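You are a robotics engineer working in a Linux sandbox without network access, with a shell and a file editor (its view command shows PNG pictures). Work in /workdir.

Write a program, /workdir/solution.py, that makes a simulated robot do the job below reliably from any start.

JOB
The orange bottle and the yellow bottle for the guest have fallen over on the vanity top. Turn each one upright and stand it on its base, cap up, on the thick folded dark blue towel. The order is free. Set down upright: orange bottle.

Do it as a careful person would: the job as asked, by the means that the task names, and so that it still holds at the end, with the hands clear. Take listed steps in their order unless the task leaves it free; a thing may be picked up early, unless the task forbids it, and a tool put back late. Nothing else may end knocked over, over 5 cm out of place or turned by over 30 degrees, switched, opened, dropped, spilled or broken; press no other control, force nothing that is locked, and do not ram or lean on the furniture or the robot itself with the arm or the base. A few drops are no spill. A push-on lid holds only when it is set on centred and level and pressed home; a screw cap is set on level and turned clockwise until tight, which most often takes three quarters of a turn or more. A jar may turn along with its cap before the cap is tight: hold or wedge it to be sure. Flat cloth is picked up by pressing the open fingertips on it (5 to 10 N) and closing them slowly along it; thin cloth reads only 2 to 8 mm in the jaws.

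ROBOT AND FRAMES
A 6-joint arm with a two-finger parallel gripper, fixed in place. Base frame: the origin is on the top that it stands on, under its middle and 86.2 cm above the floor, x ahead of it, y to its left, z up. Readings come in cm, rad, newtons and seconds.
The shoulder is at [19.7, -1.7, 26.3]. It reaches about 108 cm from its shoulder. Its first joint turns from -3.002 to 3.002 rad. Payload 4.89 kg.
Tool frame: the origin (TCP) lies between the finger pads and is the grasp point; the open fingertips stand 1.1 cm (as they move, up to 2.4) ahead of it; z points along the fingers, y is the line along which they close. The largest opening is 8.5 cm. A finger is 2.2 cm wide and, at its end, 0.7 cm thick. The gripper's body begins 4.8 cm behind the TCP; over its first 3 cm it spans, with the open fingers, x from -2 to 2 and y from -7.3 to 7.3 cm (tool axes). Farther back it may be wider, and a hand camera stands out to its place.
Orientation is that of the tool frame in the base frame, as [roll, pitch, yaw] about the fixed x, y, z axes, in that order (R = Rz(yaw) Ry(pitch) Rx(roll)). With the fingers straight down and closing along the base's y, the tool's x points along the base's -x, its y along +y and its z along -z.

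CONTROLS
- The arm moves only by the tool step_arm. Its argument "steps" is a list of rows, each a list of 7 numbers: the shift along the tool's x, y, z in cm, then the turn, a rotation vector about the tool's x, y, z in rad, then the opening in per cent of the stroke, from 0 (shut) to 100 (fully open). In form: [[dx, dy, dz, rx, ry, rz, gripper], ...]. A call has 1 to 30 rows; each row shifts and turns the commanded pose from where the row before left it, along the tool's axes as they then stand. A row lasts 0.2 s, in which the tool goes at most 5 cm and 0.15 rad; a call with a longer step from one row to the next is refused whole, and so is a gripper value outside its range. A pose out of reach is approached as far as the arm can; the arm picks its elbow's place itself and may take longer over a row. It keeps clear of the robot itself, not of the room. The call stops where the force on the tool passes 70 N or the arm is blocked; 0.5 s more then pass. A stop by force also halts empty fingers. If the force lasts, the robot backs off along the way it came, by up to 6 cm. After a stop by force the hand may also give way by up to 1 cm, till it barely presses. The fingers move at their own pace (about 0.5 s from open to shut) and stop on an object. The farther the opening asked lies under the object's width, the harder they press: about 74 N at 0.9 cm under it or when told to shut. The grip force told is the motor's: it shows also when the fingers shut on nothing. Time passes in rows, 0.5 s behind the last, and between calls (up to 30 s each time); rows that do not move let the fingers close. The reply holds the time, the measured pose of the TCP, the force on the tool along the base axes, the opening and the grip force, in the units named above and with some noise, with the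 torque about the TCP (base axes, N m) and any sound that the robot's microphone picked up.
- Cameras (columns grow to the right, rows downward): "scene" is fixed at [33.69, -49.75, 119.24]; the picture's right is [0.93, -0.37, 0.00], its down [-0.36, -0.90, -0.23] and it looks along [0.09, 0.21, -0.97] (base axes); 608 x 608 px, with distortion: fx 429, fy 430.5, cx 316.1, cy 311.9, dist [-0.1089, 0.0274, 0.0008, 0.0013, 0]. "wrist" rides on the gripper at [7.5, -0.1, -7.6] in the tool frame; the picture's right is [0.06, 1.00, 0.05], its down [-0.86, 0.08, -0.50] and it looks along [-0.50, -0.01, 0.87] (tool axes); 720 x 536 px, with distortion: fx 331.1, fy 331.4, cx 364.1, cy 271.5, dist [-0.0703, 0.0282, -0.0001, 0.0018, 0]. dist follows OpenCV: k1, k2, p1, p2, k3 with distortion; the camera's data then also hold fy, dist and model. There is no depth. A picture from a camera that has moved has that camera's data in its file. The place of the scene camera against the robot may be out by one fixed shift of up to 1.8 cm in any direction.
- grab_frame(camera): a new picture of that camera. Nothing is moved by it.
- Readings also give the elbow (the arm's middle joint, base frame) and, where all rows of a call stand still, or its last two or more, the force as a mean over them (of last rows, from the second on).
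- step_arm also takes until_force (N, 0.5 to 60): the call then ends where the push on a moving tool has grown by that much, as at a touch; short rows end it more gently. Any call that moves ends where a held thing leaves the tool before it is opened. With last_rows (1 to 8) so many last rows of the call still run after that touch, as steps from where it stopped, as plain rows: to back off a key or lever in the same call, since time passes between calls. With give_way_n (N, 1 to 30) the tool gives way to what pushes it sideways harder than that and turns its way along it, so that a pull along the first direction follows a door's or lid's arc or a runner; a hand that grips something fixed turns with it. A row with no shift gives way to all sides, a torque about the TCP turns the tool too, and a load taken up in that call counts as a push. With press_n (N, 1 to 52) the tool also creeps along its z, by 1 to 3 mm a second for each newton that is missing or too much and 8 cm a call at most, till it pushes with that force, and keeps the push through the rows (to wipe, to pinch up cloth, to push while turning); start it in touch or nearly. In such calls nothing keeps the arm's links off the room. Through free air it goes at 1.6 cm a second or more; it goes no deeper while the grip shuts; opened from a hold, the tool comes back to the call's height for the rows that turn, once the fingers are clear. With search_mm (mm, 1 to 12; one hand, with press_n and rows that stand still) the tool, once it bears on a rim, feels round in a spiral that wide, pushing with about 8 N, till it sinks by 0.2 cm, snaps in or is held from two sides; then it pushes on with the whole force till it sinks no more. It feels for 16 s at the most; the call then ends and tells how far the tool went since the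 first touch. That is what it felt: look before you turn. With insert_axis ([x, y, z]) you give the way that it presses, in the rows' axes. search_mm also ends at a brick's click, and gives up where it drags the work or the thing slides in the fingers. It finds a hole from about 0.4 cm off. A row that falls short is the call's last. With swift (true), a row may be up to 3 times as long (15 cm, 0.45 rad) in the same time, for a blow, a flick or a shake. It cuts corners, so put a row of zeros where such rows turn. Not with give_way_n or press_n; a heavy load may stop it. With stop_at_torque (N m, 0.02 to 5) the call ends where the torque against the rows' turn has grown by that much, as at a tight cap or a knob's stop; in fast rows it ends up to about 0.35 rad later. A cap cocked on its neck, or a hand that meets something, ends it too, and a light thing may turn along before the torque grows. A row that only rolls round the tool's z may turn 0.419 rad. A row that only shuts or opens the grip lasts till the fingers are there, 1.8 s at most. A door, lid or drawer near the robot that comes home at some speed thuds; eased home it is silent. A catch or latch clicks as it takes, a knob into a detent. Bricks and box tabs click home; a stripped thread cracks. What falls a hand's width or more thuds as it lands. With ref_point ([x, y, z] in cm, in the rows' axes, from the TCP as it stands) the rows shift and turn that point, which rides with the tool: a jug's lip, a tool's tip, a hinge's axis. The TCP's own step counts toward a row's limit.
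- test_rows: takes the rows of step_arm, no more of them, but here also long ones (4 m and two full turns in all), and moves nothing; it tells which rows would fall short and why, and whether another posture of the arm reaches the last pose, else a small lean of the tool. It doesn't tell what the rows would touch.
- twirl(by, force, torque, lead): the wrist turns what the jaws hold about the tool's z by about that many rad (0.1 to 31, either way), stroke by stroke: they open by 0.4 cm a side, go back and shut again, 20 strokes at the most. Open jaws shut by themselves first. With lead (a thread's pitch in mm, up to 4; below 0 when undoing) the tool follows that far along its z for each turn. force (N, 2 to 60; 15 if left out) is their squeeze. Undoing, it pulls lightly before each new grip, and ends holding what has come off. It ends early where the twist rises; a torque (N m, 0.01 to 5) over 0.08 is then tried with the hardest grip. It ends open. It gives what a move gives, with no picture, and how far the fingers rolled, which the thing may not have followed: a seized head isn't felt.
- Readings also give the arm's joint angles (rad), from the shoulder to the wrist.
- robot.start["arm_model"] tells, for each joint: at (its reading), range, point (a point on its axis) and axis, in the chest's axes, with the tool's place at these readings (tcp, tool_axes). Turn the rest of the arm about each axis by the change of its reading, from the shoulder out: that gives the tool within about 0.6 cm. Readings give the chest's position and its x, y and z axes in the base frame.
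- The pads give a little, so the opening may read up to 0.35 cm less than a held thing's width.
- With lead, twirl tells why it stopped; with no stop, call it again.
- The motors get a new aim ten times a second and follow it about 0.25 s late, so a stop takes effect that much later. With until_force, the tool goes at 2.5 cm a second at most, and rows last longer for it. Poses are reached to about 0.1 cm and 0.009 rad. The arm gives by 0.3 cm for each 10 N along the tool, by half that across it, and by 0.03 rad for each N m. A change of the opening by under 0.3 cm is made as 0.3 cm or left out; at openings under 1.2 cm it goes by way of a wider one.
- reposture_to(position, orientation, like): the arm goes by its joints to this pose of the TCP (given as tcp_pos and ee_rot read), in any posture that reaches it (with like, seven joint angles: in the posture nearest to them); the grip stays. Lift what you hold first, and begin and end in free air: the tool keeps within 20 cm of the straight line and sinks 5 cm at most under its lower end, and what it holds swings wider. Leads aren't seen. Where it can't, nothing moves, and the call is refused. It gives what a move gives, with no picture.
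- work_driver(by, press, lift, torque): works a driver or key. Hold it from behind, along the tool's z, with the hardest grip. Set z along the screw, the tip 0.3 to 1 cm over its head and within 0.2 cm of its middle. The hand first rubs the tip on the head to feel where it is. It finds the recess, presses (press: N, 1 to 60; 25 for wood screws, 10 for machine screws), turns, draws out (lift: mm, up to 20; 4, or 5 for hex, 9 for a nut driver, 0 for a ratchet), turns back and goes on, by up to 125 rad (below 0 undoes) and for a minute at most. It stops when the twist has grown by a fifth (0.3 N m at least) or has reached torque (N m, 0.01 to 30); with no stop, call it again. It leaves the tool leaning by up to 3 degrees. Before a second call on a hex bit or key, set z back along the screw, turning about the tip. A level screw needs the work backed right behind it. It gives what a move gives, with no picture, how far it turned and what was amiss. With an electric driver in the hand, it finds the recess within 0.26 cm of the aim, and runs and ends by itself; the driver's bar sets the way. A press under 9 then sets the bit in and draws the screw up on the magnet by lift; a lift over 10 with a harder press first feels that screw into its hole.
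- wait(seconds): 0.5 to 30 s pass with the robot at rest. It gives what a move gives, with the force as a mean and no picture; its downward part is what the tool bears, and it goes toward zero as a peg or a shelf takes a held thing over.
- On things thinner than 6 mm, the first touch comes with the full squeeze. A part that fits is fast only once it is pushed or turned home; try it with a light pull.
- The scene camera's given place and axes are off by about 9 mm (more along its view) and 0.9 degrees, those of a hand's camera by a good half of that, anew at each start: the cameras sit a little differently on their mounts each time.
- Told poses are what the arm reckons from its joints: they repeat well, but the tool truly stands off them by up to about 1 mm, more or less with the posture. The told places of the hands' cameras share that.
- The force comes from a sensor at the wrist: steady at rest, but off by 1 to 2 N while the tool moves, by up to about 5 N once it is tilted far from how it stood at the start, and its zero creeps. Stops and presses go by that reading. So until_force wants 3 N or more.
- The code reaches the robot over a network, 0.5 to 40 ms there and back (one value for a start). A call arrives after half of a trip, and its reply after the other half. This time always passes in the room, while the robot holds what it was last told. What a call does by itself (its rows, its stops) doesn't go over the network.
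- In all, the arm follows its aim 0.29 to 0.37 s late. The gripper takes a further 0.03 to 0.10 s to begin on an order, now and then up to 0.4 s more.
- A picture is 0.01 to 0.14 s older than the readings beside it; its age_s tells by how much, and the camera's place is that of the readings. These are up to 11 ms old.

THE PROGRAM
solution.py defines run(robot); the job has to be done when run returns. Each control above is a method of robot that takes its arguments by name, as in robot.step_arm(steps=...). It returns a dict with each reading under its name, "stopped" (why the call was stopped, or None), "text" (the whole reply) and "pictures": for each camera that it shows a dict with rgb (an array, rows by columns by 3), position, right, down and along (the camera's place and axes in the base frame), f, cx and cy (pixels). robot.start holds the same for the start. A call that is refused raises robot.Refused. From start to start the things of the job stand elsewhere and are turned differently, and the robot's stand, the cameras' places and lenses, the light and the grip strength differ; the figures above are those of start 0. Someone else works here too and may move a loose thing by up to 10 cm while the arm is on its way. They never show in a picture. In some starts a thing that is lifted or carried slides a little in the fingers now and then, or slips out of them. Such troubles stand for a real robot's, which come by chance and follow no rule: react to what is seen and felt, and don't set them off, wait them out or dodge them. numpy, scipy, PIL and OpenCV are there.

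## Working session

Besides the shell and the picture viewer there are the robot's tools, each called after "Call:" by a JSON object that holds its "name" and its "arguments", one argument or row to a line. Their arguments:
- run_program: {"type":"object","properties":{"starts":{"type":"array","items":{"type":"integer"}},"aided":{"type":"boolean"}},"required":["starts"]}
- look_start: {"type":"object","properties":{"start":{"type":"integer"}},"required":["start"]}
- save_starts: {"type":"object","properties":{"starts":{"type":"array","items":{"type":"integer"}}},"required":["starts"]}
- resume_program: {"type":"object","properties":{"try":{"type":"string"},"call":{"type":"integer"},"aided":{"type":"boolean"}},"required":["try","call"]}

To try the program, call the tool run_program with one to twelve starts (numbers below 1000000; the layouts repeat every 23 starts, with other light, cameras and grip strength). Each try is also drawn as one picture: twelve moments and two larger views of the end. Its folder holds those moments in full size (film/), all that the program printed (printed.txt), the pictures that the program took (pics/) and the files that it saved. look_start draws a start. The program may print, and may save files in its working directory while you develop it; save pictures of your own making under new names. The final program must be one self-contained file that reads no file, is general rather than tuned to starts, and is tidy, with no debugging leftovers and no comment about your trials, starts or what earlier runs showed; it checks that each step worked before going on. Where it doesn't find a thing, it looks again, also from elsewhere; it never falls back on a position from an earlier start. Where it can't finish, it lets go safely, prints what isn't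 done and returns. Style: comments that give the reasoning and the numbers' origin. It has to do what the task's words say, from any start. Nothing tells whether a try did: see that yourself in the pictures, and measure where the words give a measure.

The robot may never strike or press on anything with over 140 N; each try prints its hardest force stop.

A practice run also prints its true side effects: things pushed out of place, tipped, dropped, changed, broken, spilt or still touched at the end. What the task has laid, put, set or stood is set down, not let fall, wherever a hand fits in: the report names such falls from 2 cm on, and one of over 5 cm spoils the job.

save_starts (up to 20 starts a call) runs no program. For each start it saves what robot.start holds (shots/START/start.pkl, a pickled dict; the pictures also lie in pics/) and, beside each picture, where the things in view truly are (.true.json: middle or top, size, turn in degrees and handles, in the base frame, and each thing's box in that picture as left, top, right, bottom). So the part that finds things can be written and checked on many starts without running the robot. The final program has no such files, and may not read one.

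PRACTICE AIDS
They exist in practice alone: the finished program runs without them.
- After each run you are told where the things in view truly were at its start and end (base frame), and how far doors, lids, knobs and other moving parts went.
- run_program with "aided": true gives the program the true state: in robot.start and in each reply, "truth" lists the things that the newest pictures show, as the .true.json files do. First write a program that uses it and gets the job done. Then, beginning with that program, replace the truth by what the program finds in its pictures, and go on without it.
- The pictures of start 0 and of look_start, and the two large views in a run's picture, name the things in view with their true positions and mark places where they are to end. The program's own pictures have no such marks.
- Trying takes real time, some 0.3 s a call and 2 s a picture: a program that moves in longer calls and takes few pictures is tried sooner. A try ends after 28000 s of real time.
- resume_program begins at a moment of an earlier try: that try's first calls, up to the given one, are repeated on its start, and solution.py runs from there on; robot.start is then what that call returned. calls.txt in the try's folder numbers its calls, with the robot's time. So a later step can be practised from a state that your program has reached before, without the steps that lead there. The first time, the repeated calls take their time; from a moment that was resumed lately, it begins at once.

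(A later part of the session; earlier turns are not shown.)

```bash
cd /workdir && cat src/d_room.py
```

```text
# -------------------------------------------------------------------- room

def find_vanity(scene):
    """The vanity's frame (origin on the front edge, y toward the mirror) and the side to which its top runs on.

    The front edge is a long straight step in brightness that has the robot just
    behind it, white top on that side, and plain darker floor on the other.
    """
    grey = np.log(np.maximum(scene.balanced().min(2), 0.1))
    slopes = [cv2.Sobel(cv2.blur(grey, (3, 3)), cv2.CV_32F, 1 - k, k, scale=1 / 8) for k in (0, 1)]
    white = ((grey > -0.45) & scene.clear).view(np.uint8)
    plain = ((cv2.dilate(np.hypot(*slopes), np.ones((15, 15))) < 0.06) & (grey < -0.2) & scene.clear).view(np.uint8)
    offsets = np.arange(-35, 0, 0.25)
    lines = grid_of(np.arange(20, 115, 1.5), offsets, [0])[:, :, 0]  # nearer than 20, the robot hides the edge
    strip = grid_of(np.arange(30, 105, 3), np.arange(2, 35, 3), [0]).reshape(-1, 3)
    best = -1, None, None
    for angle, side in itertools.product(np.arange(0, 360, 0.5) * DEG, (1, -1)):
        frame = Pose(level(HUB), turn(UP * angle))
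        uv, _ = scene.project(frame.apply(lines * [side, 1, 1]))
        along = side * unit(uv[-1] - uv[0])
        gx, gy = (scene.sample(slope, uv) for slope in slopes)
        rise, askew = gx * along[:, 1] - gy * along[:, 0], np.abs(gx * along[:, 0] + gy * along[:, 1])
        hits = ndimage.minimum_filter1d(np.clip(rise - 6 * askew, 0, 0.02), 2, axis=0).sum(0)
        frame = frame.shifted(frame.R[:, 1] * offsets[hits.argmax()])
        behind, before = (scene.project(frame.apply(strip * [side, way, 1]))[0] for way in (1, -1))
        floor = (scene.sample(plain, before).sum() + 5) / (scene.sample(scene.clear.view(np.uint8), before).sum() + 10)
        score = hits.max() * scene.sample(white, behind).mean() * (0.3 + floor)
        if score > best[0]:
            best = score, frame, side
    return best[1:]


class Towel:
    """The folded towel: pose (origin in the middle of its top, x along it), half sizes and its blue's saturation."""

    THICKNESS = 5.5  # as measured by touch; a bottle sinks in by about half of that

    def __init__(self, pose, half, blue):
        self.pose, self.half, self.blue = pose, np.asarray(half), blue

    def inside(self, points):
        """How far these points are inside the towel's rim, seen from above."""
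        return (self.half - np.abs(self.pose.inverse().apply(points)[..., :2])).min(-1)


def from_above(views, cells, measure):
    """What measure(view) shows at these cells, going mostly by the views from right above them."""
    total, weight = np.zeros(cells.shape[:2]), np.full(cells.shape[:2], 1e-30)
    for view in views:
        uv, depth = view.project(cells)
        steep = view.shows(uv, depth) * unit(view.pose.p - cells)[..., 2] ** 20
        total += steep * view.sample(measure(view), uv)
        weight += steep
    return (total / weight).astype(np.float32)


def find_towel(views, cells):
    """The towel among these 0.5 cm cells at half its height, or None: the only broad patch of deep blue.

    The brush is narrow, and the face cloth is paler and cut up by white stripes.
    """
    blue = from_above(views, cells, View.blueness)
    broad = cv2.erode(cv2.blur(blue, (5, 5)), cv2.getStructuringElement(cv2.MORPH_ELLIPSE, (15, 15)), borderValue=0)
    core = np.unravel_index(broad.argmax(), broad.shape)
    if broad[core] < 0.4:
        return None
    patches, _ = ndimage.label(ndimage.binary_opening(blue > 0.8 * broad[core], np.ones((7, 7))))
    towel = cells[patches == patches[core]]
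    middle, size, angle = cv2.minAreaRect(towel[:, :2].astype(np.float32))
    if size[0] < size[1]:
        size, angle = size[::-1], angle + 90
    if not (17 < size[0] < 31 and 12 < size[1] < 22):  # it measures about 24 by 17
        return None
    top = Pose([*middle, towel[0, 2] + Towel.THICKNESS / 2], turn(UP * angle * DEG))
    return Towel(top, np.array(size) / 2, broad[core])


def hand_balls(camera, width):
    """Balls (x, y, z, radius) that fill the hand and its camera, in the tool frame; the fingers come first."""
    inner, tip = width / 2, finger_tip(width)
    balls = [(x, sign * (inner + 0.45), tip - back, 0.5)
             for x in (-0.6, 0.6) for sign in (1, -1) for back in (0.45, 2.2)]
    balls += [(0, sign * (inner + 1.3), tip - 4.8, 1.4) for sign in (1, -1)]
    balls += [(0, y * (4.3 + width / 8.5), -6.6, 2.1) for y in (-1, -0.5, 0, 0.5, 1)]
    balls += [(0, 0, z, 4.0) for z in (-10.3, -14.0)]
    balls += [(-4.4, y, z, 1.5) for y in (-0.8, 0.8) for z in (-9.6, -11.6)]  # the cable box
    body = camera.backed(2.2).p
    return np.array(balls + [(*body, 2.2), (5.2, 0, body[2] - 0.5, 1.8)])


FINGER_BALLS = 10


def placed(poses, balls):
    """Balls given in a frame, as they stand at each of these poses of that frame."""
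    centres = poses.apply(balls[:, :3])
    return np.concatenate([centres, np.broadcast_to(balls[:, 3:], centres[..., :1].shape)], axis=-1)


def arm_balls(q):
    """Balls that fill the arm at rows of joint angles: shoulder and upper arm, elbow and forearm, wrist."""
    side, elbow, cuff, wrist, R = skeleton(q)
    knuckle = cuff + WRIST_SIDE * side

    def chain(a, b, count, radius):
        centres = np.linspace(a, b, count, axis=1)
        return np.concatenate([centres, np.full_like(centres[..., :1], radius)], axis=2)

    upper = [chain(HUB + 0 * side, HUB + 14.5 * side, 3, 6.3), chain(HUB + 13.8 * side, elbow + 13.8 * side, 8, 5.3)]
    fore = [chain(elbow + 14.5 * side, elbow + 2 * side, 3, 6.3), chain(elbow, cuff, 9, 4.0)]
    hand = [chain(cuff - side, knuckle, 4, 4.4), chain(knuckle - 0.25 * (wrist - knuckle), wrist, 4, 4.4),
            chain(wrist - 2.5 * R[:, :, 2], wrist + 7 * R[:, :, 2], 3, 4.4)]
    return [np.concatenate(part, axis=1) for part in (upper, fore, hand)]


def ball_gaps(a, b):
    """For each row, the smallest gap between two sets of balls."""
    square = (a[..., :3] ** 2).sum(-1)[..., None] + (b[..., :3] ** 2).sum(-1)[..., None, :]
    square = square - 2 * a[..., :3] @ np.swapaxes(b[..., :3], -1, -2)
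    return (np.sqrt(np.maximum(square, 0)) - a[..., 3, None] - b[..., None, :, 3]).min((-1, -2))


def box_gaps(balls, low, high):
    """For each row, the smallest gap between a set of balls and a box."""
    beyond = np.maximum(np.subtract(low, balls[..., :3]), balls[..., :3] - high)
    return (np.linalg.norm(np.maximum(beyond, 0), axis=-1) + np.minimum(beyond.max(-1), 0) - balls[..., 3]).min(-1)


def tightness(gap, wanted):
    """0 with the wanted gap, 1 at a touch, and steeply more for an overlap."""
    return np.maximum(1 - gap / wanted, 0) ** 2 + 8 * np.maximum(-gap, 0)


class Room:
    """What is known of the vanity and the things on it."""

    MIRROR = 55.0  # the mirror cabinet begins no nearer than this behind the front edge
    # The robot's own stand, as boxes: the plate, the pole on it, and the arm's foot.
    STAND = [((-12.5, -21.3, 0), (15.3, 14, 10)), ((-11, -20, 0), (-5.4, -14.4, 150)), ((0, -6, 0), (12, 6, 22))]

    def __init__(self, scene, camera):
        self.vanity, self.side = find_vanity(scene)
        self.camera = camera
        self.table = 0.0
        self.towel = None
        self.bottles = {}
        self.points = np.zeros((0, 3))
        self.field = None  # for each 1 cm cell, the distance to the nearest thing
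        self.bare = np.zeros((0, 4))  # places on the bare top, each with its distance to the nearest thing or edge

    def at(self, points):
        """Places given as: along the top away from the robot, behind the front edge, above the base."""
        return self.vanity.apply(np.asarray(points, float) * [self.side, 1, 1])

    def local(self, points):
        return self.vanity.inverse().apply(points) * [self.side, 1, 1]

    def sights_of(self, bottle, views):
        """The views nearest to a bottle, less what the other bottle hides of it."""
        def distance(thing, view):
            return np.linalg.norm(level(thing.middle - view.pose.p))

        return [view.without([other for other in self.bottles.values()
                              if other.shape is not bottle.shape and distance(other, view) < distance(bottle, view)])
                for view in nearest_views(views, bottle.middle, 4)]

    def take_in(self, points):
        """Part a survey's surface points into the top and what stands on it."""
        low = points[np.abs(points[:, 2]) < 2.5, 2]
        if len(low):
            self.table = np.percentile(low, 25)  # the rest are on the face cloth and the cords
        points = points[points[:, 2] > self.table + 2]
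        self.points = points[cKDTree(points).query_ball_point(points, 2.5, return_length=True) > 100]  # not stray matches

    def map(self):
        """Take the surface points that are neither towel nor bottle for the tops of things to keep clear of."""
        points = self.points
        if self.towel:
            points = points[(self.towel.inside(points) < -2) | (points[:, 2] > self.towel.pose.p[2] + 2.5)]
        for bottle in self.bottles.values():
            balls = placed(bottle.pose, bottle.balls())
            points = points[(cdist(points, balls[:, :3]) - balls[:, 3]).min(1) > 2.5]
        self.points = points
        self.corner, shape = np.array([-20, -10, 0]), (160, 80, 45)
        cells = np.round(self.local(points) - self.corner).astype(int)
        cells = cells[((cells >= 0) & (cells < shape)).all(1)]
        self.tops = np.full(shape[:2], -1)
        np.maximum.at(self.tops, tuple(cells[:, :2].T), cells[:, 2])
        self.field = ndimage.distance_transform_edt(np.arange(shape[2]) > self.tops[..., None])

    def map_bare(self, views, cells):
        """Note which of these 0.5 cm cells on the top are bare, or will be once a bottle is lifted off them."""
        bare = from_above(views, cells, View.whiteness) > 0.6
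        for bottle in self.bottles.values():
            balls = placed(bottle.pose, bottle.balls())
            if bottle.middle[2] < self.table + 0.25 * bottle.length:
                bare |= (cdist(cells.reshape(-1, 3)[:, :2], balls[:, :2]) - balls[:, 3]).min(1).reshape(bare.shape) < 2
        bare &= self.local(cells)[..., 1] > 2
        free = 0.5 * ndimage.distance_transform_edt(np.pad(bare, 1))[1:-1, 1:-1]
        spots = np.dstack([cells, free])[::4, ::4].reshape(-1, 4)
        elsewhere = cdist(self.bare[:, :3], spots[:, :3]).min(1) > 2
        self.bare = np.concatenate([self.bare[elsewhere], spots[spots[:, 3] > 4]])

    def thing_gaps(self, balls):
        if self.field is None:  # unseen so far: anything may stand there, up to the height of a spray bottle
            return (balls[..., 2] - balls[..., 3]).min(-1) - 28
        cells = np.moveaxis(self.local(balls[..., :3]) - self.corner, -1, 0)
        return (ndimage.map_coordinates(self.field, cells, order=1, cval=20) - balls[..., 3]).min(-1)

    def crowding(self, q, width, bottle=None, hold=None):
        """How tight it is for the arm at rows of joint angles.

        The hand may touch the given bottle. With hold (the tool's pose in the bottle's frame) it carries it.
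        """
        tools = poses_at(q)
        upper, fore, wrist = arm_balls(q)
        hand = placed(tools, hand_balls(self.camera, width))
        ends = hand
        if hold is not None:
            ends = np.concatenate([hand, placed(tools @ hold.inverse(), bottle.balls())], axis=1)
        moving = np.concatenate([ends, wrist, fore], axis=1)
        solid = np.concatenate([hand[:, FINGER_BALLS:], wrist], axis=1)
        local, radii = self.local(moving[..., :3]), moving[..., 3]
        gaps = [(self.thing_gaps(moving), 4.0),
                ((solid[..., 2] - solid[..., 3]).min(1) - self.table, 2.5),
                ((self.MIRROR - local[..., 1] - radii).min(1) + 2, 4.0),
                ((local[..., 0] - radii).min(1) + 22, 4.0),  # a side wall may stand right behind the robot
                (np.min([box_gaps(moving, *box) for box in self.STAND], axis=0), 2.0),
                (ball_gaps(np.concatenate([ends, wrist], axis=1), upper), 3.0),
                (ball_gaps(ends, fore), 1.5)]
        for other in self.bottles.values():
            if bottle is None or other.shape is not bottle.shape:
                whole = np.concatenate([moving, upper], axis=1)
                gaps.append((ball_gaps(whole, placed(other.pose, other.balls())) - 0.5, 3.5))
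        if self.towel:
            parts = np.concatenate([self.towel.pose.inverse().apply(moving[..., :3]), moving[..., 3:]], axis=2)
            gaps.append((box_gaps(parts, [*-self.towel.half, -20], [*self.towel.half, 0]), 5.5))
        return sum(tightness(*gap) for gap in gaps)
```

```bash
cd /workdir && cat src/e_plan.py src/f_arm.py
```

```text
# ---------------------------------------------------------------- planning

STAND_OFF = 8.0  # the hand comes and goes along its z by this much, which frees the fingers from a bottle
LIFT = 4.0  # a bottle goes straight up by this much before it is carried off
HOVER = 5.5  # and arrives this far over its place, which allows for a slide of 2 to 3 cm in the fingers
SINK = 2.6  # how far a bottle sinks into the towel by its weight, as measured by touch
LEAN = 5 * DEG  # the first bottle is stood with this much lean, so that it can only settle against the second


@dataclass
class Grip:
    cost: float
    take: Pose  # the tool's pose for gripping
    hold: Pose  # the tool's pose in the bottle's frame once the jaws have squared it
    width: float


def roomy(width):
    """The opening at which the fingers pass a bottle of this width freely."""
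    return min(OPEN, width + 3.0)


def strain(q):
    """A cost for joints near the end of their range, which would leave no room for corrections."""
    spare = np.minimum(q - JOINT_LOW, JOINT_HIGH - q)
    return (np.maximum(1 - spare / 0.3, 0) ** 2).sum(1)


def pose_costs(room, stages, bottle=None):
    """For alternatives that each pass through these stages (poses, opening, hold): their cost, infinite if out of reach."""
    joints = [joints_for(poses, 0.04) for poses, _, _ in stages]
    sound = np.all([np.abs(q - joints[0]).max(1) < 1.0 for q in joints], axis=0)
    costs = np.full(len(sound), np.inf)
    if sound.any():
        costs[sound] = np.max([room.crowding(q[sound], width, bottle, hold) + strain(q[sound])
                               for q, (_, width, hold) in zip(joints, stages)], axis=0)
    return costs


def watch_pose(room, eye, target, twist=0.0):
    """A tool pose from which the hand camera sees the target, as near to this eye and twist as it can be."""
    out = unit(level(eye - HUB))
    easy = level(HUB) + 50 * out + 55 * UP
    poses, costs = [], []
    for pull, more in itertools.product(np.linspace(0, 1, 15), (0, 0.4, -0.4, 0.8, -0.8)):
        place = eye + pull * (easy - eye)
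        R = turn(turn_between(-UP, unit(target - place))) @ axes_from(-UP, turn(UP * (twist + more)) @ np.cross(UP, out))
        poses.append(Pose(place, R @ turn([-8 * DEG, 0, 0])))  # aimed low, as the fingers hide the picture's foot
        costs.append(2 * pull + 0.5 * abs(more))
    tools = Pose.join(poses) @ room.camera.inverse()
    return tools[np.argmin(costs + pose_costs(room, [(tools, OPEN, None)]))]


def holds_for(bottle, face, tilt, height, short, camera):
    """The tool's poses in a bottle's frame, for arrays of these choices.

    The hand comes from one of the four sides (0 and 2: it then grips the flat
    faces), tilted toward the cap, at a height on the bottle, stopping a little
    short of its axis, with the camera toward the cap (1) or the foot (-1).
    """
    toward, cos, sin = heading(face * 90 * DEG), np.cos(tilt)[:, None], np.sin(tilt)[:, None]
    z, x = -cos * toward - sin * UP, camera[:, None] * (cos * UP - sin * toward)
    return Pose(np.outer(height * bottle.length, UP) + short[:, None] * toward, np.stack([x, np.cross(z, x), z], -1))


def grips_for(room, bottle, faces=(0, 1, 2, 3)):
    """The best few ways to grip a bottle by its body, as it lies or stands."""
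    lying = bottle.lean > 45 * DEG
    frame = bottle.pose
    if lying:  # a slight roll is left to the jaws, so that both fingertips stay off the table
        up = frame.R.T @ UP
        roll = (np.arctan2(up[1], up[0]) + 45 * DEG) % (90 * DEG) - 45 * DEG
        frame = frame @ Pose(np.zeros(3), turn(UP * np.clip(roll, -12 * DEG, 12 * DEG)))
    heights = (0.42, 0.48, 0.54, 0.6) if lying else (0.56, 0.62, 0.68, 0.72)
    face, tilt, height, short, camera = grid_of(faces, np.arange(0, 56, 5) * DEG, heights,
                                                (0.0, 0.4, 0.8, 1.2, 1.6), (1, -1)).reshape(-1, 5).T
    holds = holds_for(bottle, face, tilt, height, short, camera)
    broad = face % 2 == 1
    widths = 2 * bottle.length * np.where(broad, *bottle.shape.section(height).T[:2])
    palm = ball_gaps(placed(holds, hand_balls(room.camera, OPEN)[FINGER_BALLS:]), bottle.balls())
    costs = tightness(palm, 1.0) + 0.2 * short ** 2 + 2 * np.maximum(widths - 7.0, 0)
    if lying:  # near its centre of mass
        costs += 6 * (height - 0.42) ** 2 + 3 * broad * (height - 0.4)
    else:  # by its flat faces at the shoulder: there it hangs plumb, and the camera sees it past the cap
        costs += 30 * (height - 0.72) ** 2 + broad + 0.5 * (camera < 0) + 0.6 * tilt ** 2
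    usable = np.nonzero((palm > 0.2) & (widths < OPEN - 0.4))[0]

    # Where the wrist cannot meet the bottle squarely, the hand comes askew and the jaws turn the bottle.
    k, skew = (a.ravel() for a in np.meshgrid(usable, np.array([0, 6, -6, 12, -12, 24, -24, 36, -36]) * DEG))
    square = frame @ holds[k]
    takes = Pose(square.p, turn(np.outer(skew, UP)) @ square.R)
    costs = costs[k] + (np.abs(skew) / (14 * DEG if lying else 22 * DEG)) ** 1.5
    tips = (takes.p + finger_tip(widths[k])[:, None] * takes.R[:, :, 2])[:, 2]
    tips -= 1.1 * np.abs(takes.R[:, 2, 0]) + (widths[k] / 2 + 0.7) * np.abs(takes.R[:, 2, 1])
    costs += tightness(tips - room.table, 0.7)
    sound = (costs < 6) & (takes.R[:, 2, 2] < (-0.5 if lying else 0.1))
    k, takes, costs = k[sound], takes[sound], costs[sound]
    if not len(k):
        return []
    costs += pose_costs(room, [(poses, OPEN, None) for poses in
                               (takes, takes.backed(STAND_OFF), takes.shifted(LIFT * UP))], bottle)
    grips = {}
    for i in np.argsort(costs)[:np.isfinite(costs).sum()]:
        kind = face[k[i]], round(tilt[k[i]] / DEG) // 10, camera[k[i]]
        if kind not in grips and len(grips) < 10:
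            grips[kind] = Grip(costs[i], takes[i], holds[k[i]], widths[k[i]])
    return list(grips.values())


def arrival(tools):
    """Where the hand ends its way with a bottle that it is to set down at these tool poses: higher, and a little short."""
    return tools.shifted((SINK + HOVER) * UP - 4 * unit(level(tools.R[..., 2])))


def stand_costs(room, bottle, grip, stands):
    """What it costs to bring the gripped bottle to each of these standing poses, and to leave it there."""
    tools = stands @ grip.hold
    return pose_costs(room, [(tools.shifted(-UP), roomy(grip.width), None), (arrival(tools), grip.width, grip.hold),
                             (tools.backed(STAND_OFF), roomy(grip.width), None)], bottle)


def ranked(room, bottle, options):
    """From (grip, standing poses, further costs), the (cost, grip, standing pose) within reach, the best first."""
    plans = []
    for grip, stands, costs in options:
        costs = costs + grip.cost + stand_costs(room, bottle, grip, stands)
        plans += [(costs[k], grip, stands[k]) for k in np.argsort(costs)[:12] if np.isfinite(costs[k])]
    return sorted(plans, key=lambda plan: plan[0])


def plans_for_top(room, bottle, grips):
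    """Ways to stand a bottle on the bare top nearby, turned so that it can then be taken by its flat faces."""
    spots, free = room.bare[:, :3], room.bare[:, 3]
    spot_costs = tightness(free - 3.5, 3.0) + 0.01 * np.linalg.norm(level(spots - bottle.on_axis(0.42)), axis=1)
    spot_costs += 0.03 * np.maximum(np.abs(np.linalg.norm(level(spots - HUB), axis=1) - 55) - 15, 0)  # easy reach
    chosen = []
    for k in np.argsort(spot_costs):
        if len(chosen) < 8 and np.all(np.linalg.norm(spots[chosen] - spots[k], axis=1) > 5):
            chosen.append(k)
    yaws = turn(np.outer(np.arange(0, 360, 12) * DEG, UP))
    stands = Pose.join([Pose(spots[chosen, None], yaws)])
    next_holds = holds_for(bottle, *grid_of((0, 2), [20 * DEG], [0.72], [0.4], [1]).reshape(-1, 5).T)
    next_costs = np.min([pose_costs(room, [(stands @ hold, OPEN, None), ((stands @ hold).backed(STAND_OFF), OPEN, None)],
                                    bottle) for hold in next_holds], axis=0)
    return ranked(room, bottle, [(grip, stands, np.repeat(spot_costs[chosen], len(yaws)) + next_costs) for grip in grips])


def facing(grip, ways):
    """The axes of an upright bottle for which the gripping hand is on the side of each of these headings."""
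    return turn(np.outer(ways - np.arctan2(*-grip.hold.R[1::-1, 2]), UP))


def plans_for_second(room, bottle, grips, first, side):
    """Ways to stand a bottle with its narrow edge at that side of the first one, the hand on its far side."""
    askew = np.arange(-24, 25, 8) * DEG
    options = []
    for grip in grips:
        stands = Pose.join([beside(first, side, bottle, R) for R in facing(grip, np.arctan2(side[1], side[0]) + askew)])
        options.append((grip, stands, (askew / (25 * DEG)) ** 2 + tightness(room.towel.inside(stands.p) - 3, 2.0)))
    return ranked(room, bottle, options)


def plans_for_first(room, bottle, second):
    """Ways to stand the first bottle on the towel, leaning toward a place to which the second can be brought."""
    grips, second_grips = grips_for(room, bottle, (0, 2)), grips_for(room, second, (0, 2))
    if not second_grips:
        return []
    u, v, way = grid_of(np.arange(-4, 5, 2), (-2, 0, 2), np.arange(0, 360, 12) * DEG).reshape(-1, 3).T
    middles = room.towel.pose.apply(np.column_stack([u, v, -SINK + 0 * u]))
    apart = (0.12 * bottle.length + 0.2 * second.length + 1) * heading(way)  # half a thickness, half a width, the lean
    feet, second_feet = middles - apart / 2, middles + apart / 2
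    costs = 3 * tightness(room.towel.inside(feet) - 3, 5.0) + 3 * tightness(room.towel.inside(second_feet) - 3, 5.0)
    then = copy.copy(room)
    then.bottles = {}
    costs += np.min([grip.cost + stand_costs(then, second, grip, Pose(second_feet, facing(grip, way)))
                     for grip in second_grips], axis=0)
    leaning = turn(LEAN * np.cross(UP, heading(way)))
    return ranked(room, bottle, [(grip, Pose(feet, leaning @ facing(grip, way + hand)), costs)
                                 for grip in grips for hand in (90 * DEG, -90 * DEG)])


def beside(first, side, bottle, axes, rise=0.0):
    """The pose with these axes in which a bottle just clears that side of the first one, its foot higher by rise."""
    own, theirs = bottle.at(Pose(np.zeros(3), axes)).points(), first.points() - first.pose.p
    own_heights, their_heights = own[:, :, 2].mean(1) + rise, theirs[:, :, 2].mean(1)
    lid = 0.4 * (their_heights > 0.9 * first.length)  # the lid's hinge and thumb tab stand out
    distance = ((theirs @ side).max(1) + lid
                + np.interp(their_heights, own_heights, (own @ -side).max(1), left=-9, right=-9)).max()
    # Its edge is to meet the middle of the first one's shoulder.
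    ring = own[len(own) // 2]
    aside = level(first.on_axis(0.6) - first.pose.p - ring[np.argmin(ring @ side)])
    # The gap closes as its foot meets the towel, which then begins to give under the first bottle.
    gap = np.interp(rise, (0, SINK + 1, SINK + HOVER), (-0.1, 0.15, 0.8))
    return Pose(first.pose.p + rise * UP + aside + (distance + gap - aside @ side) * side, axes)


def line(start, goal, ease=np.linspace(0, 1, 21)[:, None]):
    return Pose(start.p + ease * (goal.p - start.p), start.R @ turn(ease * turn_vector(start.R.T @ goal.R)))


def route(room, start, goal, width, bottle=None, hold=None):
    """The best of several arched paths between two tool poses and how much tighter it gets than at its ends.

    The tool goes straight and turns either way round, or goes as the joints take it.
    """
    t = np.linspace(0, 1, 81)[:, None]
    ease = 3 * t ** 2 - 2 * t ** 3
    ends = joints_for(Pose.join([start, goal]))
    if np.isnan(ends).any():
        return None, np.inf
    pointer = UP if hold is None else hold.R.T @ UP  # what is tipped no more than needed: the bottle, or the tool
    swing = turn_between(start.R @ pointer, goal.R @ pointer)
    twist = turn_vector(start.R.T @ turn(-swing) @ goal.R) @ pointer
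    ways = [Pose(start.p + ease * (goal.p - start.p), turn(ease * swing) @ start.R @ turn(ease * angle * pointer))
            for angle in (twist, twist - np.copysign(2 * np.pi, twist))]
    ways.append(poses_at(ends[0] + ease * (ends[1] - ends[0])))
    best = np.inf, None, np.inf
    for way, arch, aside in itertools.product(ways, (0, 7, 14, 22, 32, 44), (0, 16, -16)):
        path = way.shifted(3 * t * (1 - t) * arch * UP + 3 * ease * (1 - ease) * aside * room.vanity.R[:, 1])
        q = joints_for(path)
        steps = np.abs(np.diff(q, axis=0)).max(1)
        cost = 0.006 * (arch + abs(aside)) + 0.05 * steps.sum()
        if not (steps.max() < 0.25 and cost < best[0]):
            continue
        crowding = room.crowding(q, width, bottle, hold)
        cost += crowding.max() + 2 * crowding.mean() + 0.3 * strain(q).max()
        if hold is not None:  # should the bottle slip, it is to land on the top, not on the floor
            cost += 0.05 * np.maximum(10 - room.local(path.p)[:, 1], 0).mean()
        if cost < best[0]:
            best = cost, path, crowding.max() - crowding[[0, -1]].max()
    return best[1:]


# --------------------------------------------------------------------- arm

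class Trouble(Exception):
    """A step did not work out; the job goes on from a new look."""


def rows_along(poses, opening):
    """The rows of step_arm that lead from each of these poses to the next."""
    steps = poses[:-1].inverse() @ poses[1:]
    return np.column_stack([steps.p, turn_vector(steps.R), np.full(len(steps), opening)]).tolist()


def paced(path, pace):
    """Poses along a path, at most pace cm (and a like turn of tool and joints) apart, closer at both ends."""
    steps = path[:-1].inverse() @ path[1:]
    turns = turn_vector(steps.R)
    joints = np.nan_to_num(np.abs(np.diff(joints_for(path), axis=0)).max(1))
    sizes = np.max([np.linalg.norm(steps.p, axis=1), 34 * np.linalg.norm(turns, axis=1), 25 * joints], axis=0)
    gone = np.concatenate([[0], np.cumsum(sizes + 1e-9)]) / pace
    rows = np.ones(int(np.ceil(gone[-1])))
    if pace > 1:
        rows = np.concatenate([[0.3, 0.65], rows[1:], [0.65, 0.3]])
    at = np.interp(np.concatenate([[0], np.cumsum(rows)]) / rows.sum() * gone[-1], gone, np.arange(len(gone)))
    k = np.minimum(at.astype(int), len(steps) - 1)
    part = (at - k)[:, None]
    return path[k] @ Pose(part * steps.p[k], turn(part * turns[k]))


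class Arm:
    """The robot's controls, in poses and centimetres."""

    def __init__(self, robot):
        self.robot = robot
        self.reading = robot.start
        self.opening = 100.0  # per cent, as last asked
        self.seat = Pose(np.zeros(3), np.eye(3))
        self.told_camera = self.pose.inverse() @ self.look().told

    @property
    def pose(self):
        return Pose(self.reading["tcp_pos"], Rotation.from_euler("xyz", self.reading["ee_rot"]).as_matrix())

    @property
    def width(self):
        return self.reading["gripper_width"]

    def look(self):
        view = View(self.robot.grab_frame(camera="wrist")["pictures"]["wrist"], self.pose, self.width)
        view.pose = view.told @ self.seat
        return view

    def overview(self):
        return View(self.robot.grab_frame(camera="scene")["pictures"]["scene"])

    def rest(self, seconds=0.5):
        """Stand still; gives the mean upward force on the tool."""
        self.reading = self.robot.wait(seconds=seconds)
        return self.reading["mean force"][2]

    def grip(self, width):
        self.opening = float(np.clip(100 * width / OPEN, 0, 100))
        self.reading = self.robot.step_arm(steps=[[0, 0, 0, 0, 0, 0, self.opening]] * 3)

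    def can_follow(self, poses):
        """Whether the robot itself expects to reach these poses, one after the other."""
        poses = poses[np.unique(np.linspace(0, len(poses) - 1, 28).round().astype(int))]
        try:
            reply = self.robot.test_rows(steps=rows_along(Pose.join([self.pose, poses]), self.opening))
        except self.robot.Refused:
            return False
        return "row" not in str(reply.get("would fall short"))

    def follow(self, path, pace, **guard):
        """Go along a path at pace cm a row; gives why the robot stopped, if it did."""
        rows = rows_along(paced(path, pace), self.opening)
        for k in range(0, len(rows), 30):
            self.reading = self.robot.step_arm(steps=rows[k:k + 30], **guard)
            if self.reading["stopped"]:
                return self.reading["stopped"]
        return None

    def go(self, path, pace, **guard):
        """As follow, where the hand has to arrive."""
        stopped = self.follow(path, pace, **guard)
        distance, angle = self.pose.off(path[-1])
        if stopped or distance > 1.0 or angle > 4 * DEG:
            raise Trouble(f"the hand ended {distance:.1f} cm short of its goal ({stopped or 'not stopped'})")
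```

```bash
cd /workdir && cat src/g_job.py dev/hook.py dev/xt.py
```

```text
# --------------------------------------------------------------------- job

SHAPES = (YELLOW, ORANGE)  # the broader one first: its flat face finds the surer rest against the other
PRESS = 8.0  # this much more than a bottle's weight packs the soft towel into a seat
UPRIGHT = 9 * DEG  # a bottle that leans more than this does not count as standing


def other(shape):
    return YELLOW if shape is ORANGE else ORANGE


@dataclass
class Load:
    """The bottle in the jaws."""
    bottle: Bottle
    trace: Bottle  # its edges as the hand camera saw them when the jaws had shut
    hold: Pose  # the tool's pose in its frame
    width: float
    weight: float = 0.0


class Job:
    def __init__(self, robot):
        self.arm = Arm(robot)
        self.room = Room(self.arm.overview(), self.arm.told_camera)
        self.sights = {}  # for each shape, the views in which it was last found
        self.load = None
        self.calibrated = False

    # Moving and looking

    def travel(self, goal):
        load = (self.load.bottle, self.load.hold) if self.load else ()
        path, tighter = route(self.room, self.arm.pose, goal, self.arm.width, *load)
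        if tighter > 6:
            raise Trouble("there is no clear way for the hand")
        self.arm.go(path, 3.0 if load else 4.5)
        self.arm.rest()

    def slide(self, goal, pace, **guard):
        self.arm.go(line(self.arm.pose, goal), pace, **guard)

    def watch(self, eye, target, twist=0.0):
        self.travel(watch_pose(self.room, eye, target, twist))
        return self.arm.look()

    def survey(self, offset=0.0):
        """Look over the whole top within reach, and map it."""
        room, arm = self.room, self.arm
        # The camera zigzags, so that no straight edge runs along all of its steps, and the hand twists.
        zigzag = (0, -7, 7, 0, -7, 7, 0, -7, 7, -1)
        twists = (0.8, 0.5, 0.1, -0.3, -0.6, -0.6, -0.3, 0.1, 0.3, 0.0)
        stops = [([26 + 58 * part, 12 + 12 * part + aside + offset, 52], [14 + 84 * part, 24 + 8 * part, 10 * part], twist)
                 for part, aside, twist in zip(np.linspace(0, 1, len(zigzag)), zigzag, twists)]
        views = [self.watch(room.at(eye), room.at(target), twist) for eye, target, twist in reversed(stops)]
        if not self.calibrated:
            arm.seat, self.calibrated = calibrate(views), True
            room.camera = arm.told_camera @ arm.seat
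            for view in views:
                view.pose = view.told @ arm.seat
        room.take_in(surface_points(views))
        self.study(views, (-8, 122), (-6, room.MIRROR))

    def look_round(self, place):
        """Look at what is near a place, from four sides."""
        target = level(place) + UP * max(place[2], 8)
        eyes = target + 22 * heading(np.arctan2(*(place - HUB)[1::-1]) + np.array([-125, -45, 45, 125]) * DEG) + 30 * UP
        if np.linalg.norm(eyes[-1] - self.arm.pose.p) < np.linalg.norm(eyes[0] - self.arm.pose.p):
            eyes = eyes[::-1]
        views = [self.watch(eye, target) for eye in eyes]
        x, y, _ = self.room.local(place)
        self.study(views, (x - 26, x + 26), (max(y - 26, -6), min(y + 26, self.room.MIRROR)))

    def study(self, views, along, across):
        """Find bottles and towel in this part of the top; a bottle that was there and is not found is forgotten."""
        room = self.room

        def cells(step, heights):
            return room.at(grid_of(np.arange(*along, step), np.arange(*across, step), room.table + np.array(heights)))

        def covered(place, margin):
            x, y, _ = room.local(place)
            return along[0] + margin < x < along[1] - margin and across[0] < y < across[1] - margin

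        for shape in SHAPES:
            known = room.bottles.get(shape)
            if known is None or covered(known.middle, 8):
                room.bottles.pop(shape, None)
                bottle = known and known.confirmed(room.sights_of(known, views))
                bottle = bottle or find_bottle(shape, views, cells(1.5, np.arange(1, 32, 1.5)))
                if bottle:
                    room.bottles[shape], self.sights[shape] = bottle, room.sights_of(bottle, views)
        views = [view.without(room.bottles.values()) for view in views]
        if room.towel is None or covered(room.towel.pose.p, 16):
            room.towel = find_towel(views, cells(0.5, [Towel.THICKNESS / 2])[:, :, 0]) or room.towel
        room.map()
        room.map_bare(views, cells(0.5, [0.0])[:, :, 0])

    def stands(self, shape):
        """Whether this bottle was last seen upright on the towel."""
        bottle, towel = self.room.bottles.get(shape), self.room.towel
        return bool(bottle and towel and bottle.lean < UPRIGHT and towel.inside(bottle.pose.p) > 2.5
                    and bottle.pose.p[2] < towel.pose.p[2] + 1)

    # Taking a bottle

    def choose(self, bottle, plans):
        """The first of these grips and standing poses for which the robot confirms the whole way."""
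        room = self.room
        for _, grip, stand in plans[:40]:
            there, tighter = route(room, self.arm.pose, grip.take.backed(STAND_OFF), OPEN)
            down = stand @ grip.hold
            carry, tighter_held = route(room, grip.take.shifted(LIFT * UP), arrival(down), grip.width, bottle, grip.hold)
            if max(tighter, tighter_held) < 3 and self.arm.can_follow(
                    Pose.join([there[10::10], grip.take, carry[::5], down.shifted(-UP), down.backed(STAND_OFF)])):
                return grip, stand
        raise Trouble(f"no way was found to move the {bottle.shape.colour} bottle")

    def confirm(self, bottle):
        """The bottle as a new, close picture and the earlier ones show it; it has to be where it was."""
        view = self.arm.look()
        views = [view] + self.sights[bottle.shape]
        seen = bottle.fitted(views, NEAR)
        if seen.gap_to(bottle) > 2.0 or seen.match([view]) < GOOD_MATCH:
            raise Trouble(f"the {bottle.shape.colour} bottle is not where it was")
        self.room.bottles[bottle.shape], self.sights[bottle.shape] = seen, views
        return seen

    def take(self, bottle, grip):
        """Grip the bottle and lift it."""
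        arm = self.arm
        self.travel(grip.take.backed(STAND_OFF))
        seen = self.confirm(bottle)
        change = seen.pose @ bottle.pose.inverse()
        place = change.apply(grip.take.p)
        place[2] = max(place[2], min(grip.take.p[2] - 0.2, self.room.table + 3))
        take = Pose(place, turn(UP * turn_vector(change.R)) @ grip.take.R)
        arm.go(Pose.join([line(arm.pose, take.backed(STAND_OFF - 1)), line(take.backed(STAND_OFF - 1), take)]),
               0.5, until_force=7)
        empty = arm.rest()
        self.close_on(seen)
        gripped, hold = arm.pose, self.load.hold
        self.slide(gripped.shifted(LIFT * UP), 1.2)
        self.load.weight = empty - arm.rest()
        self.check_hold()
        distance, angle = hold.off(self.load.hold)
        if distance > 1.2 or angle > 8 * DEG:  # such a hold would not last the way
            arm.follow(line(arm.pose, gripped), 0.15, until_force=self.load.weight)
            self.load = None
            raise Trouble(f"the {bottle.shape.colour} bottle slid in the fingers and was put back")

    def close_on(self, bottle):
        """Shut the jaws on a bottle, which they centre and turn square."""
        arm = self.arm
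        arm.grip(0)
        tool, pose = arm.pose, bottle.pose
        if bottle.lean < 3 * DEG:  # it stands on a flat foot, straighter than pictures can tell
            pose = Pose(bottle.middle - 0.5 * bottle.length * UP, axes_from(UP, pose.R[:, 0]))
        height = pose.inverse().apply(tool.p)[2]
        across = pose.R.T @ tool.R[:, 1]
        k = np.abs(across[:2]).argmax()
        width = 2 * bottle.length * bottle.shape.section(height / bottle.length)[k]
        if abs(arm.width - width) > 0.8:
            raise Trouble(f"the jaws shut to {arm.width:.1f} cm on a bottle of {width:.1f} cm")
        R = turn(turn_between(np.sign(across[k]) * pose.R[:, k], tool.R[:, 1])) @ pose.R
        gripped = tool.apply(tool.inverse().apply(pose.apply(height * UP)) * [1, 0, 1])
        held = bottle.at(Pose(gripped - height * R[:, 2], R))
        self.load = Load(held, held.traced(arm.look()), held.pose.inverse() @ tool, arm.width)

    def follow_trace(self, play):
        """The bottle between the fingers as the hand camera shows it now; it may have moved by play across the jaws."""
        view, tool, load = self.arm.look(), self.arm.pose, self.load
        expected = load.trace.at(tool @ load.hold.inverse())
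        seen = expected.fitted([view], [play, 1, 1, 0.1, play / 10, play / 5, 1e-4],
                               axes_from(expected.axis, tool.R[:, 1]))
        return load.bottle.at(seen.pose)

    def check_hold(self):
        """Make sure that the bottle is still held, and note how it sits in the fingers."""
        load = self.load
        if self.arm.width < 0.8 * load.width or load.weight < 1.5:  # the bottles weigh 3 to 7 N
            self.load = None
            raise Trouble(f"the {load.bottle.shape.colour} bottle has slipped out of the fingers")
        load.bottle = self.follow_trace(0.05)
        load.hold = load.bottle.pose.inverse() @ self.arm.pose

    # Standing it up

    def carry(self, stand, over):
        """Bring the held bottle to a pose over the one in which it is to stand, however it slides in the fingers."""
        self.travel(arrival(stand @ self.load.hold))
        self.check_hold()
        for _ in range(3):
            self.slide(over @ self.load.hold, 1.5)
            self.arm.rest()
            self.check_hold()
            if self.load.bottle.gap_to(self.load.bottle.at(over)) < 0.4:
                break

    def withdraw(self, bottle):
        """Draw the open hand away from a bottle."""
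        self.room.bottles[bottle.shape], self.sights[bottle.shape], self.load = bottle, [], None
        self.slide(self.arm.pose.backed(STAND_OFF), 1.2)
        self.arm.grip(OPEN)

    def set_on_top(self, stand):
        """Stand the held bottle on the hard top."""
        arm, load = self.arm, self.load
        self.carry(stand, stand.shifted(HOVER * UP))
        if not any(arm.follow(line(arm.pose, stand.shifted(height * UP) @ load.hold), pace, until_force=load.weight + 2)
                   for height, pace in ((1.2, 0.5), (-2.0, 0.12))):
            raise Trouble("the bottle found nothing to stand on")
        foot = arm.pose @ load.hold.inverse()
        for opening in (arm.width + 0.5, OPEN):
            arm.grip(opening)
            arm.rest()
        bottle = load.bottle.at(Pose(foot.p, axes_from(UP, foot.R[:, 0])))
        self.withdraw(bottle)
        self.confirm(bottle)

    def seat(self, way_down):
        """Press the bottle into the towel along these poses, then ease off until the towel bears just its weight."""
        arm, load = self.arm, self.load
        free = arm.rest()
        arm.follow(Pose.join([arm.pose, way_down @ load.hold]), 0.4, until_force=load.weight + PRESS)
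        push = arm.rest() - free
        for _ in range(8):
            if abs(push - load.weight) < 0.4:
                break
            # The push doubles with each 0.35 cm or so.
            ease = np.clip(0.5 * np.log(max(push, 1) / load.weight), -0.4, 0.7)
            self.slide(arm.pose.shifted(ease * UP), 0.2)
            push = arm.rest() - free

    def let_go(self):
        """Open the jaws by stages, so that the bottle comes to rest while they still steady it."""
        arm, width = self.arm, self.arm.width
        for opening in (width + 0.4, width + 1.0, roomy(width)):
            arm.grip(opening)
            arm.rest(1.5)
            bottle = self.follow_trace((opening - width) / 2)
        return bottle

    def stand_on_top(self, shape):
        bottle = self.room.bottles[shape]
        grip, stand = self.choose(bottle, plans_for_top(self.room, bottle, grips_for(self.room, bottle)))
        self.take(bottle, grip)
        self.set_on_top(stand)

    def stand_first(self, shape):
        bottle = self.room.bottles[shape]
        grip, stand = self.choose(bottle, plans_for_first(self.room, bottle, self.room.bottles[other(shape)]))
        self.take(bottle, grip)
        over = stand.shifted((SINK + HOVER) * UP)
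        self.carry(stand, over)
        self.seat(line(over, stand.shifted(-3 * UP)))
        self.withdraw(self.let_go())
        self.look_round(self.room.bottles[shape].middle)

    def stand_second(self, shape):
        bottle, first = self.room.bottles[shape], self.room.bottles[other(shape)]
        side = unit(level(first.pose.R[:, 1]))
        side *= np.sign(side @ first.axis)
        plans = plans_for_second(self.room, bottle, grips_for(self.room, bottle, (0, 2)), first, side)
        grip, stand = self.choose(bottle, plans)
        self.take(bottle, grip)
        bottle = self.load.bottle
        way_down = Pose.join([beside(first, side, bottle, stand.R, rise) for rise in np.linspace(SINK + HOVER, 0, 9)])
        self.carry(stand, way_down[0])
        self.seat(Pose.join([way_down, way_down[-1].shifted(-3 * UP)]))
        self.withdraw(self.let_go())
        self.look_round((first.middle + self.room.bottles[shape].middle) / 2)

    # Deciding what to do next

    def next_move(self):
        """The move that the bottles call for as they were last seen, and the bottle to be moved."""
        bottles = self.room.bottles
        placed = [shape for shape in SHAPES if self.stands(shape)]
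        for shape in SHAPES:
            if shape not in placed and bottles[shape].lean > UPRIGHT:
                return self.stand_on_top, shape
        if not placed:
            return self.stand_first, SHAPES[0]
        return self.stand_second, other(placed[0])

    def recover(self, shape):
        """Get the hand free, and look for the bottle that it was after."""
        arm, room = self.arm, self.room
        place = arm.pose.p if self.load else room.bottles[shape].middle
        self.load = None
        arm.grip(OPEN)
        arm.follow(line(arm.pose, arm.pose.backed(STAND_OFF)), 1.2, until_force=10)
        self.look_round(place)

    def do(self):
        room = self.room
        self.survey()
        for _ in range(8):
            if room.towel is None or len(room.bottles) < 2 or all(map(self.stands, SHAPES)):
                return
            move, shape = self.next_move()
            try:
                move(shape)
            except Trouble:
                if self.load and self.arm.width > 2:
                    return
                self.recover(shape)


def run(robot):
    Job(robot).do()


# ======================= DEV HOOK =======================
import pickle, time, traceback, functools
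_LOG=open('log.txt','w'); _T={}; _N=[0]; _S={'t':0,'calls':0}
np.set_printoptions(precision=2,suppress=True,linewidth=200)
def log(*a):
    _LOG.write('%6.1f '%_S['t']+' '.join('%.2f'%x if isinstance(x,(float,np.floating)) else str(x) for x in a)+'\n');_LOG.flush()
def _true(shape):
    name='shower gel bottle' if shape.colour=='orange' else 'junior shampoo bottle'
    if name not in _T or name+' flip lid' not in _T: return None
    b=_T[name];l=_T[name+' flip lid'];c=np.array(b['centre']);z=unit(np.array(l['centre'])-c)
    if b['_n']!=l['_n']: return None
    return Bottle(shape,Pose(c-z*b['size'][2]/2,axes_from(z,np.array(l['axis']))),b['size'][2])
def _f(v,d=1): return '('+','.join('%.*f'%(d,x) for x in v)+')'
def _bd(b):
    if b is None: return 'None'
    s='%s%s lean %.1f L %.1f'%(b.shape.colour[0],_f(b.middle,0),b.lean/DEG,b.length);t=_true(b.shape);R=b.pose.R
    if t: s+=' | err%s ax%s yaw%.0f true%s L %.1f'%(_f((b.middle-t.middle)@R),_f(((b.axis-t.axis)@R)[:2]/DEG),np.degrees(np.arctan((t.pose.R[:,0]@R[:,1])/(t.pose.R[:,0]@R[:,0]))),_f((t.axis@axes_from(UP,R[:,0]+1e-6))[:2]/DEG) if t.lean<.5 else '%.0f'%(t.lean/DEG),t.length)
    else:
        t=_T.get('shower gel bottle' if b.shape.colour=='orange' else 'junior shampoo bottle')
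        if t: s+=' | err%s truetilt %s'%(_f((b.middle-t['centre'])@R),t.get('tilt'))
    return s
def _hd(hold,b): return 'tilt%.1f h%.3f s%.2f cam%+.0f'%(np.degrees(np.arcsin(-hold.R[2,2])),hold.p[2]/b.length,-hold.p[:2]@unit(hold.R[:2,2]),np.sign(hold.R[2,0]))
class _Robot:
    def __init__(s,r): s.r=r;s.start=r.start;s.Refused=r.Refused;s.last=r.start
    def __getattr__(s,name):
        def f(**kw):
            r=getattr(s.r,name)(**kw);_S['calls']+=1
            if 't' in r: _S['t']=r['t']
            if 'tcp_pos' in r: s.last=r
            for t in r.get('truth') or []: _T[t['name']]=dict(t,_n=_S['calls'])
            if name=='grab_frame':
                pickle.dump(dict(r,reading={k:v for k,v in s.last.items() if k not in('pictures','truth')}),open('snap%03d.pkl'%_N[0],'wb'));log('    snap',_N[0],kw['camera']);_N[0]+=1
            elif name=='test_rows': log('    test',r.get('would fall short'),'|',r['text'][:60])
            else: log('    #%d'%_S['calls'],name,len(kw.get('steps',[])),{k:v for k,v in kw.items() if k!='steps'} or '',r['tcp_pos'],'F',r.get('mean force',r['ft_force']),'w',r['gripper_width'],r['finger_force'],'q',np.array(r['joint angles'])[[0,1,3,4,5,6]],' '.join('%s%s'%(t['name'][0],t.get('tilt')) for t in r.get('truth') or [] if t['name'] in('shower gel bottle','junior shampoo bottle')),r['stopped'] or '',*[(k,r[k]) for k in r if 'sound' in k or 'hear' in k])
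            return r
        return f
def _wrap(cls,name,after):
    f=getattr(cls,name)
    def g(self,*a,**k):
        t0=time.process_time()
        try: r=f(self,*a,**k)
        except Exception as e:
            log('!!',name,repr(e));raise
        log(name,*['(%.0fs)'%(time.process_time()-t0)]*(time.process_time()-t0>1.5),*after(self,r,*a));return r
    setattr(cls,name,g)
def _state(j):
    r=j.room;tw=r.towel
    pickle.dump(dict(seat=(j.arm.seat.p,j.arm.seat.R),vanity=(r.vanity.p,r.vanity.R),side=r.side,camera=(r.camera.p,r.camera.R),table=r.table,towel=tw and (tw.pose.p,tw.pose.R,tw.half,tw.blue),bottles=[(b.pose.p,b.pose.R,b.length) if b else None for b in map(r.bottles.get,(ORANGE,YELLOW))],bare=r.bare,points=r.points),open('room%03d.pkl'%_N[0],'wb'))
    return ['table',r.table,'towel',tw and _f(tw.pose.p)+_f(2*tw.half),_T.get('folded hand towel',{}).get('centre'),*['\n         '+_bd(r.bottles.get(s)) for s in SHAPES]]
_wrap(Job,'survey',lambda j,r,*a:_state(j));_wrap(Job,'look_round',lambda j,r,*a:_state(j))
_wrap(Job,'choose',lambda j,r,b,*a:['cost',r[0].cost,_hd(r[0].hold,b),'w',r[0].width,'uv',j.room.towel.pose.inverse().apply(r[1].p)[:2],'yaw',np.degrees(np.arctan2(*(j.room.towel.pose.R.T@r[1].R[:,0])[1::-1]))])
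_wrap(Job,'confirm',lambda j,r,*a:[_bd(r)])
_wrap(Job,'follow_trace',lambda j,r,*a:[_hd(r.pose.inverse()@j.arm.pose,r),_bd(r)])
_wrap(Job,'close_on',lambda j,r,*a:[len(j.load.trace.shape.borders),_hd(j.load.hold,j.load.bottle),_bd(j.load.bottle)])
for _n in('stand_on_top','stand_first','stand_second'): _wrap(Job,_n,lambda j,r,*a:['DONE'])
_run=run
def run(robot):
    try: _run(_Robot(robot))
    except Exception: log(traceback.format_exc());print(traceback.format_exc()[-300:])
# dev: in-hand pose from the truth
_ft=Job.follow_trace
def _ftt(self,play):
    b=_ft(self,play);t=_true(b.shape);n='shower gel bottle' if b.shape is ORANGE else 'junior shampoo bottle'
    e=self.load.bottle.at(self.arm.pose@self.load.hold.inverse())
    if t is None or _T[n]['_n']!=_S['calls']: return e
    return b.at(Pose(t.middle-.5*b.length*t.axis,axes_from(t.axis,e.pose.R[:,0])))
Job.follow_trace=_ftt
```

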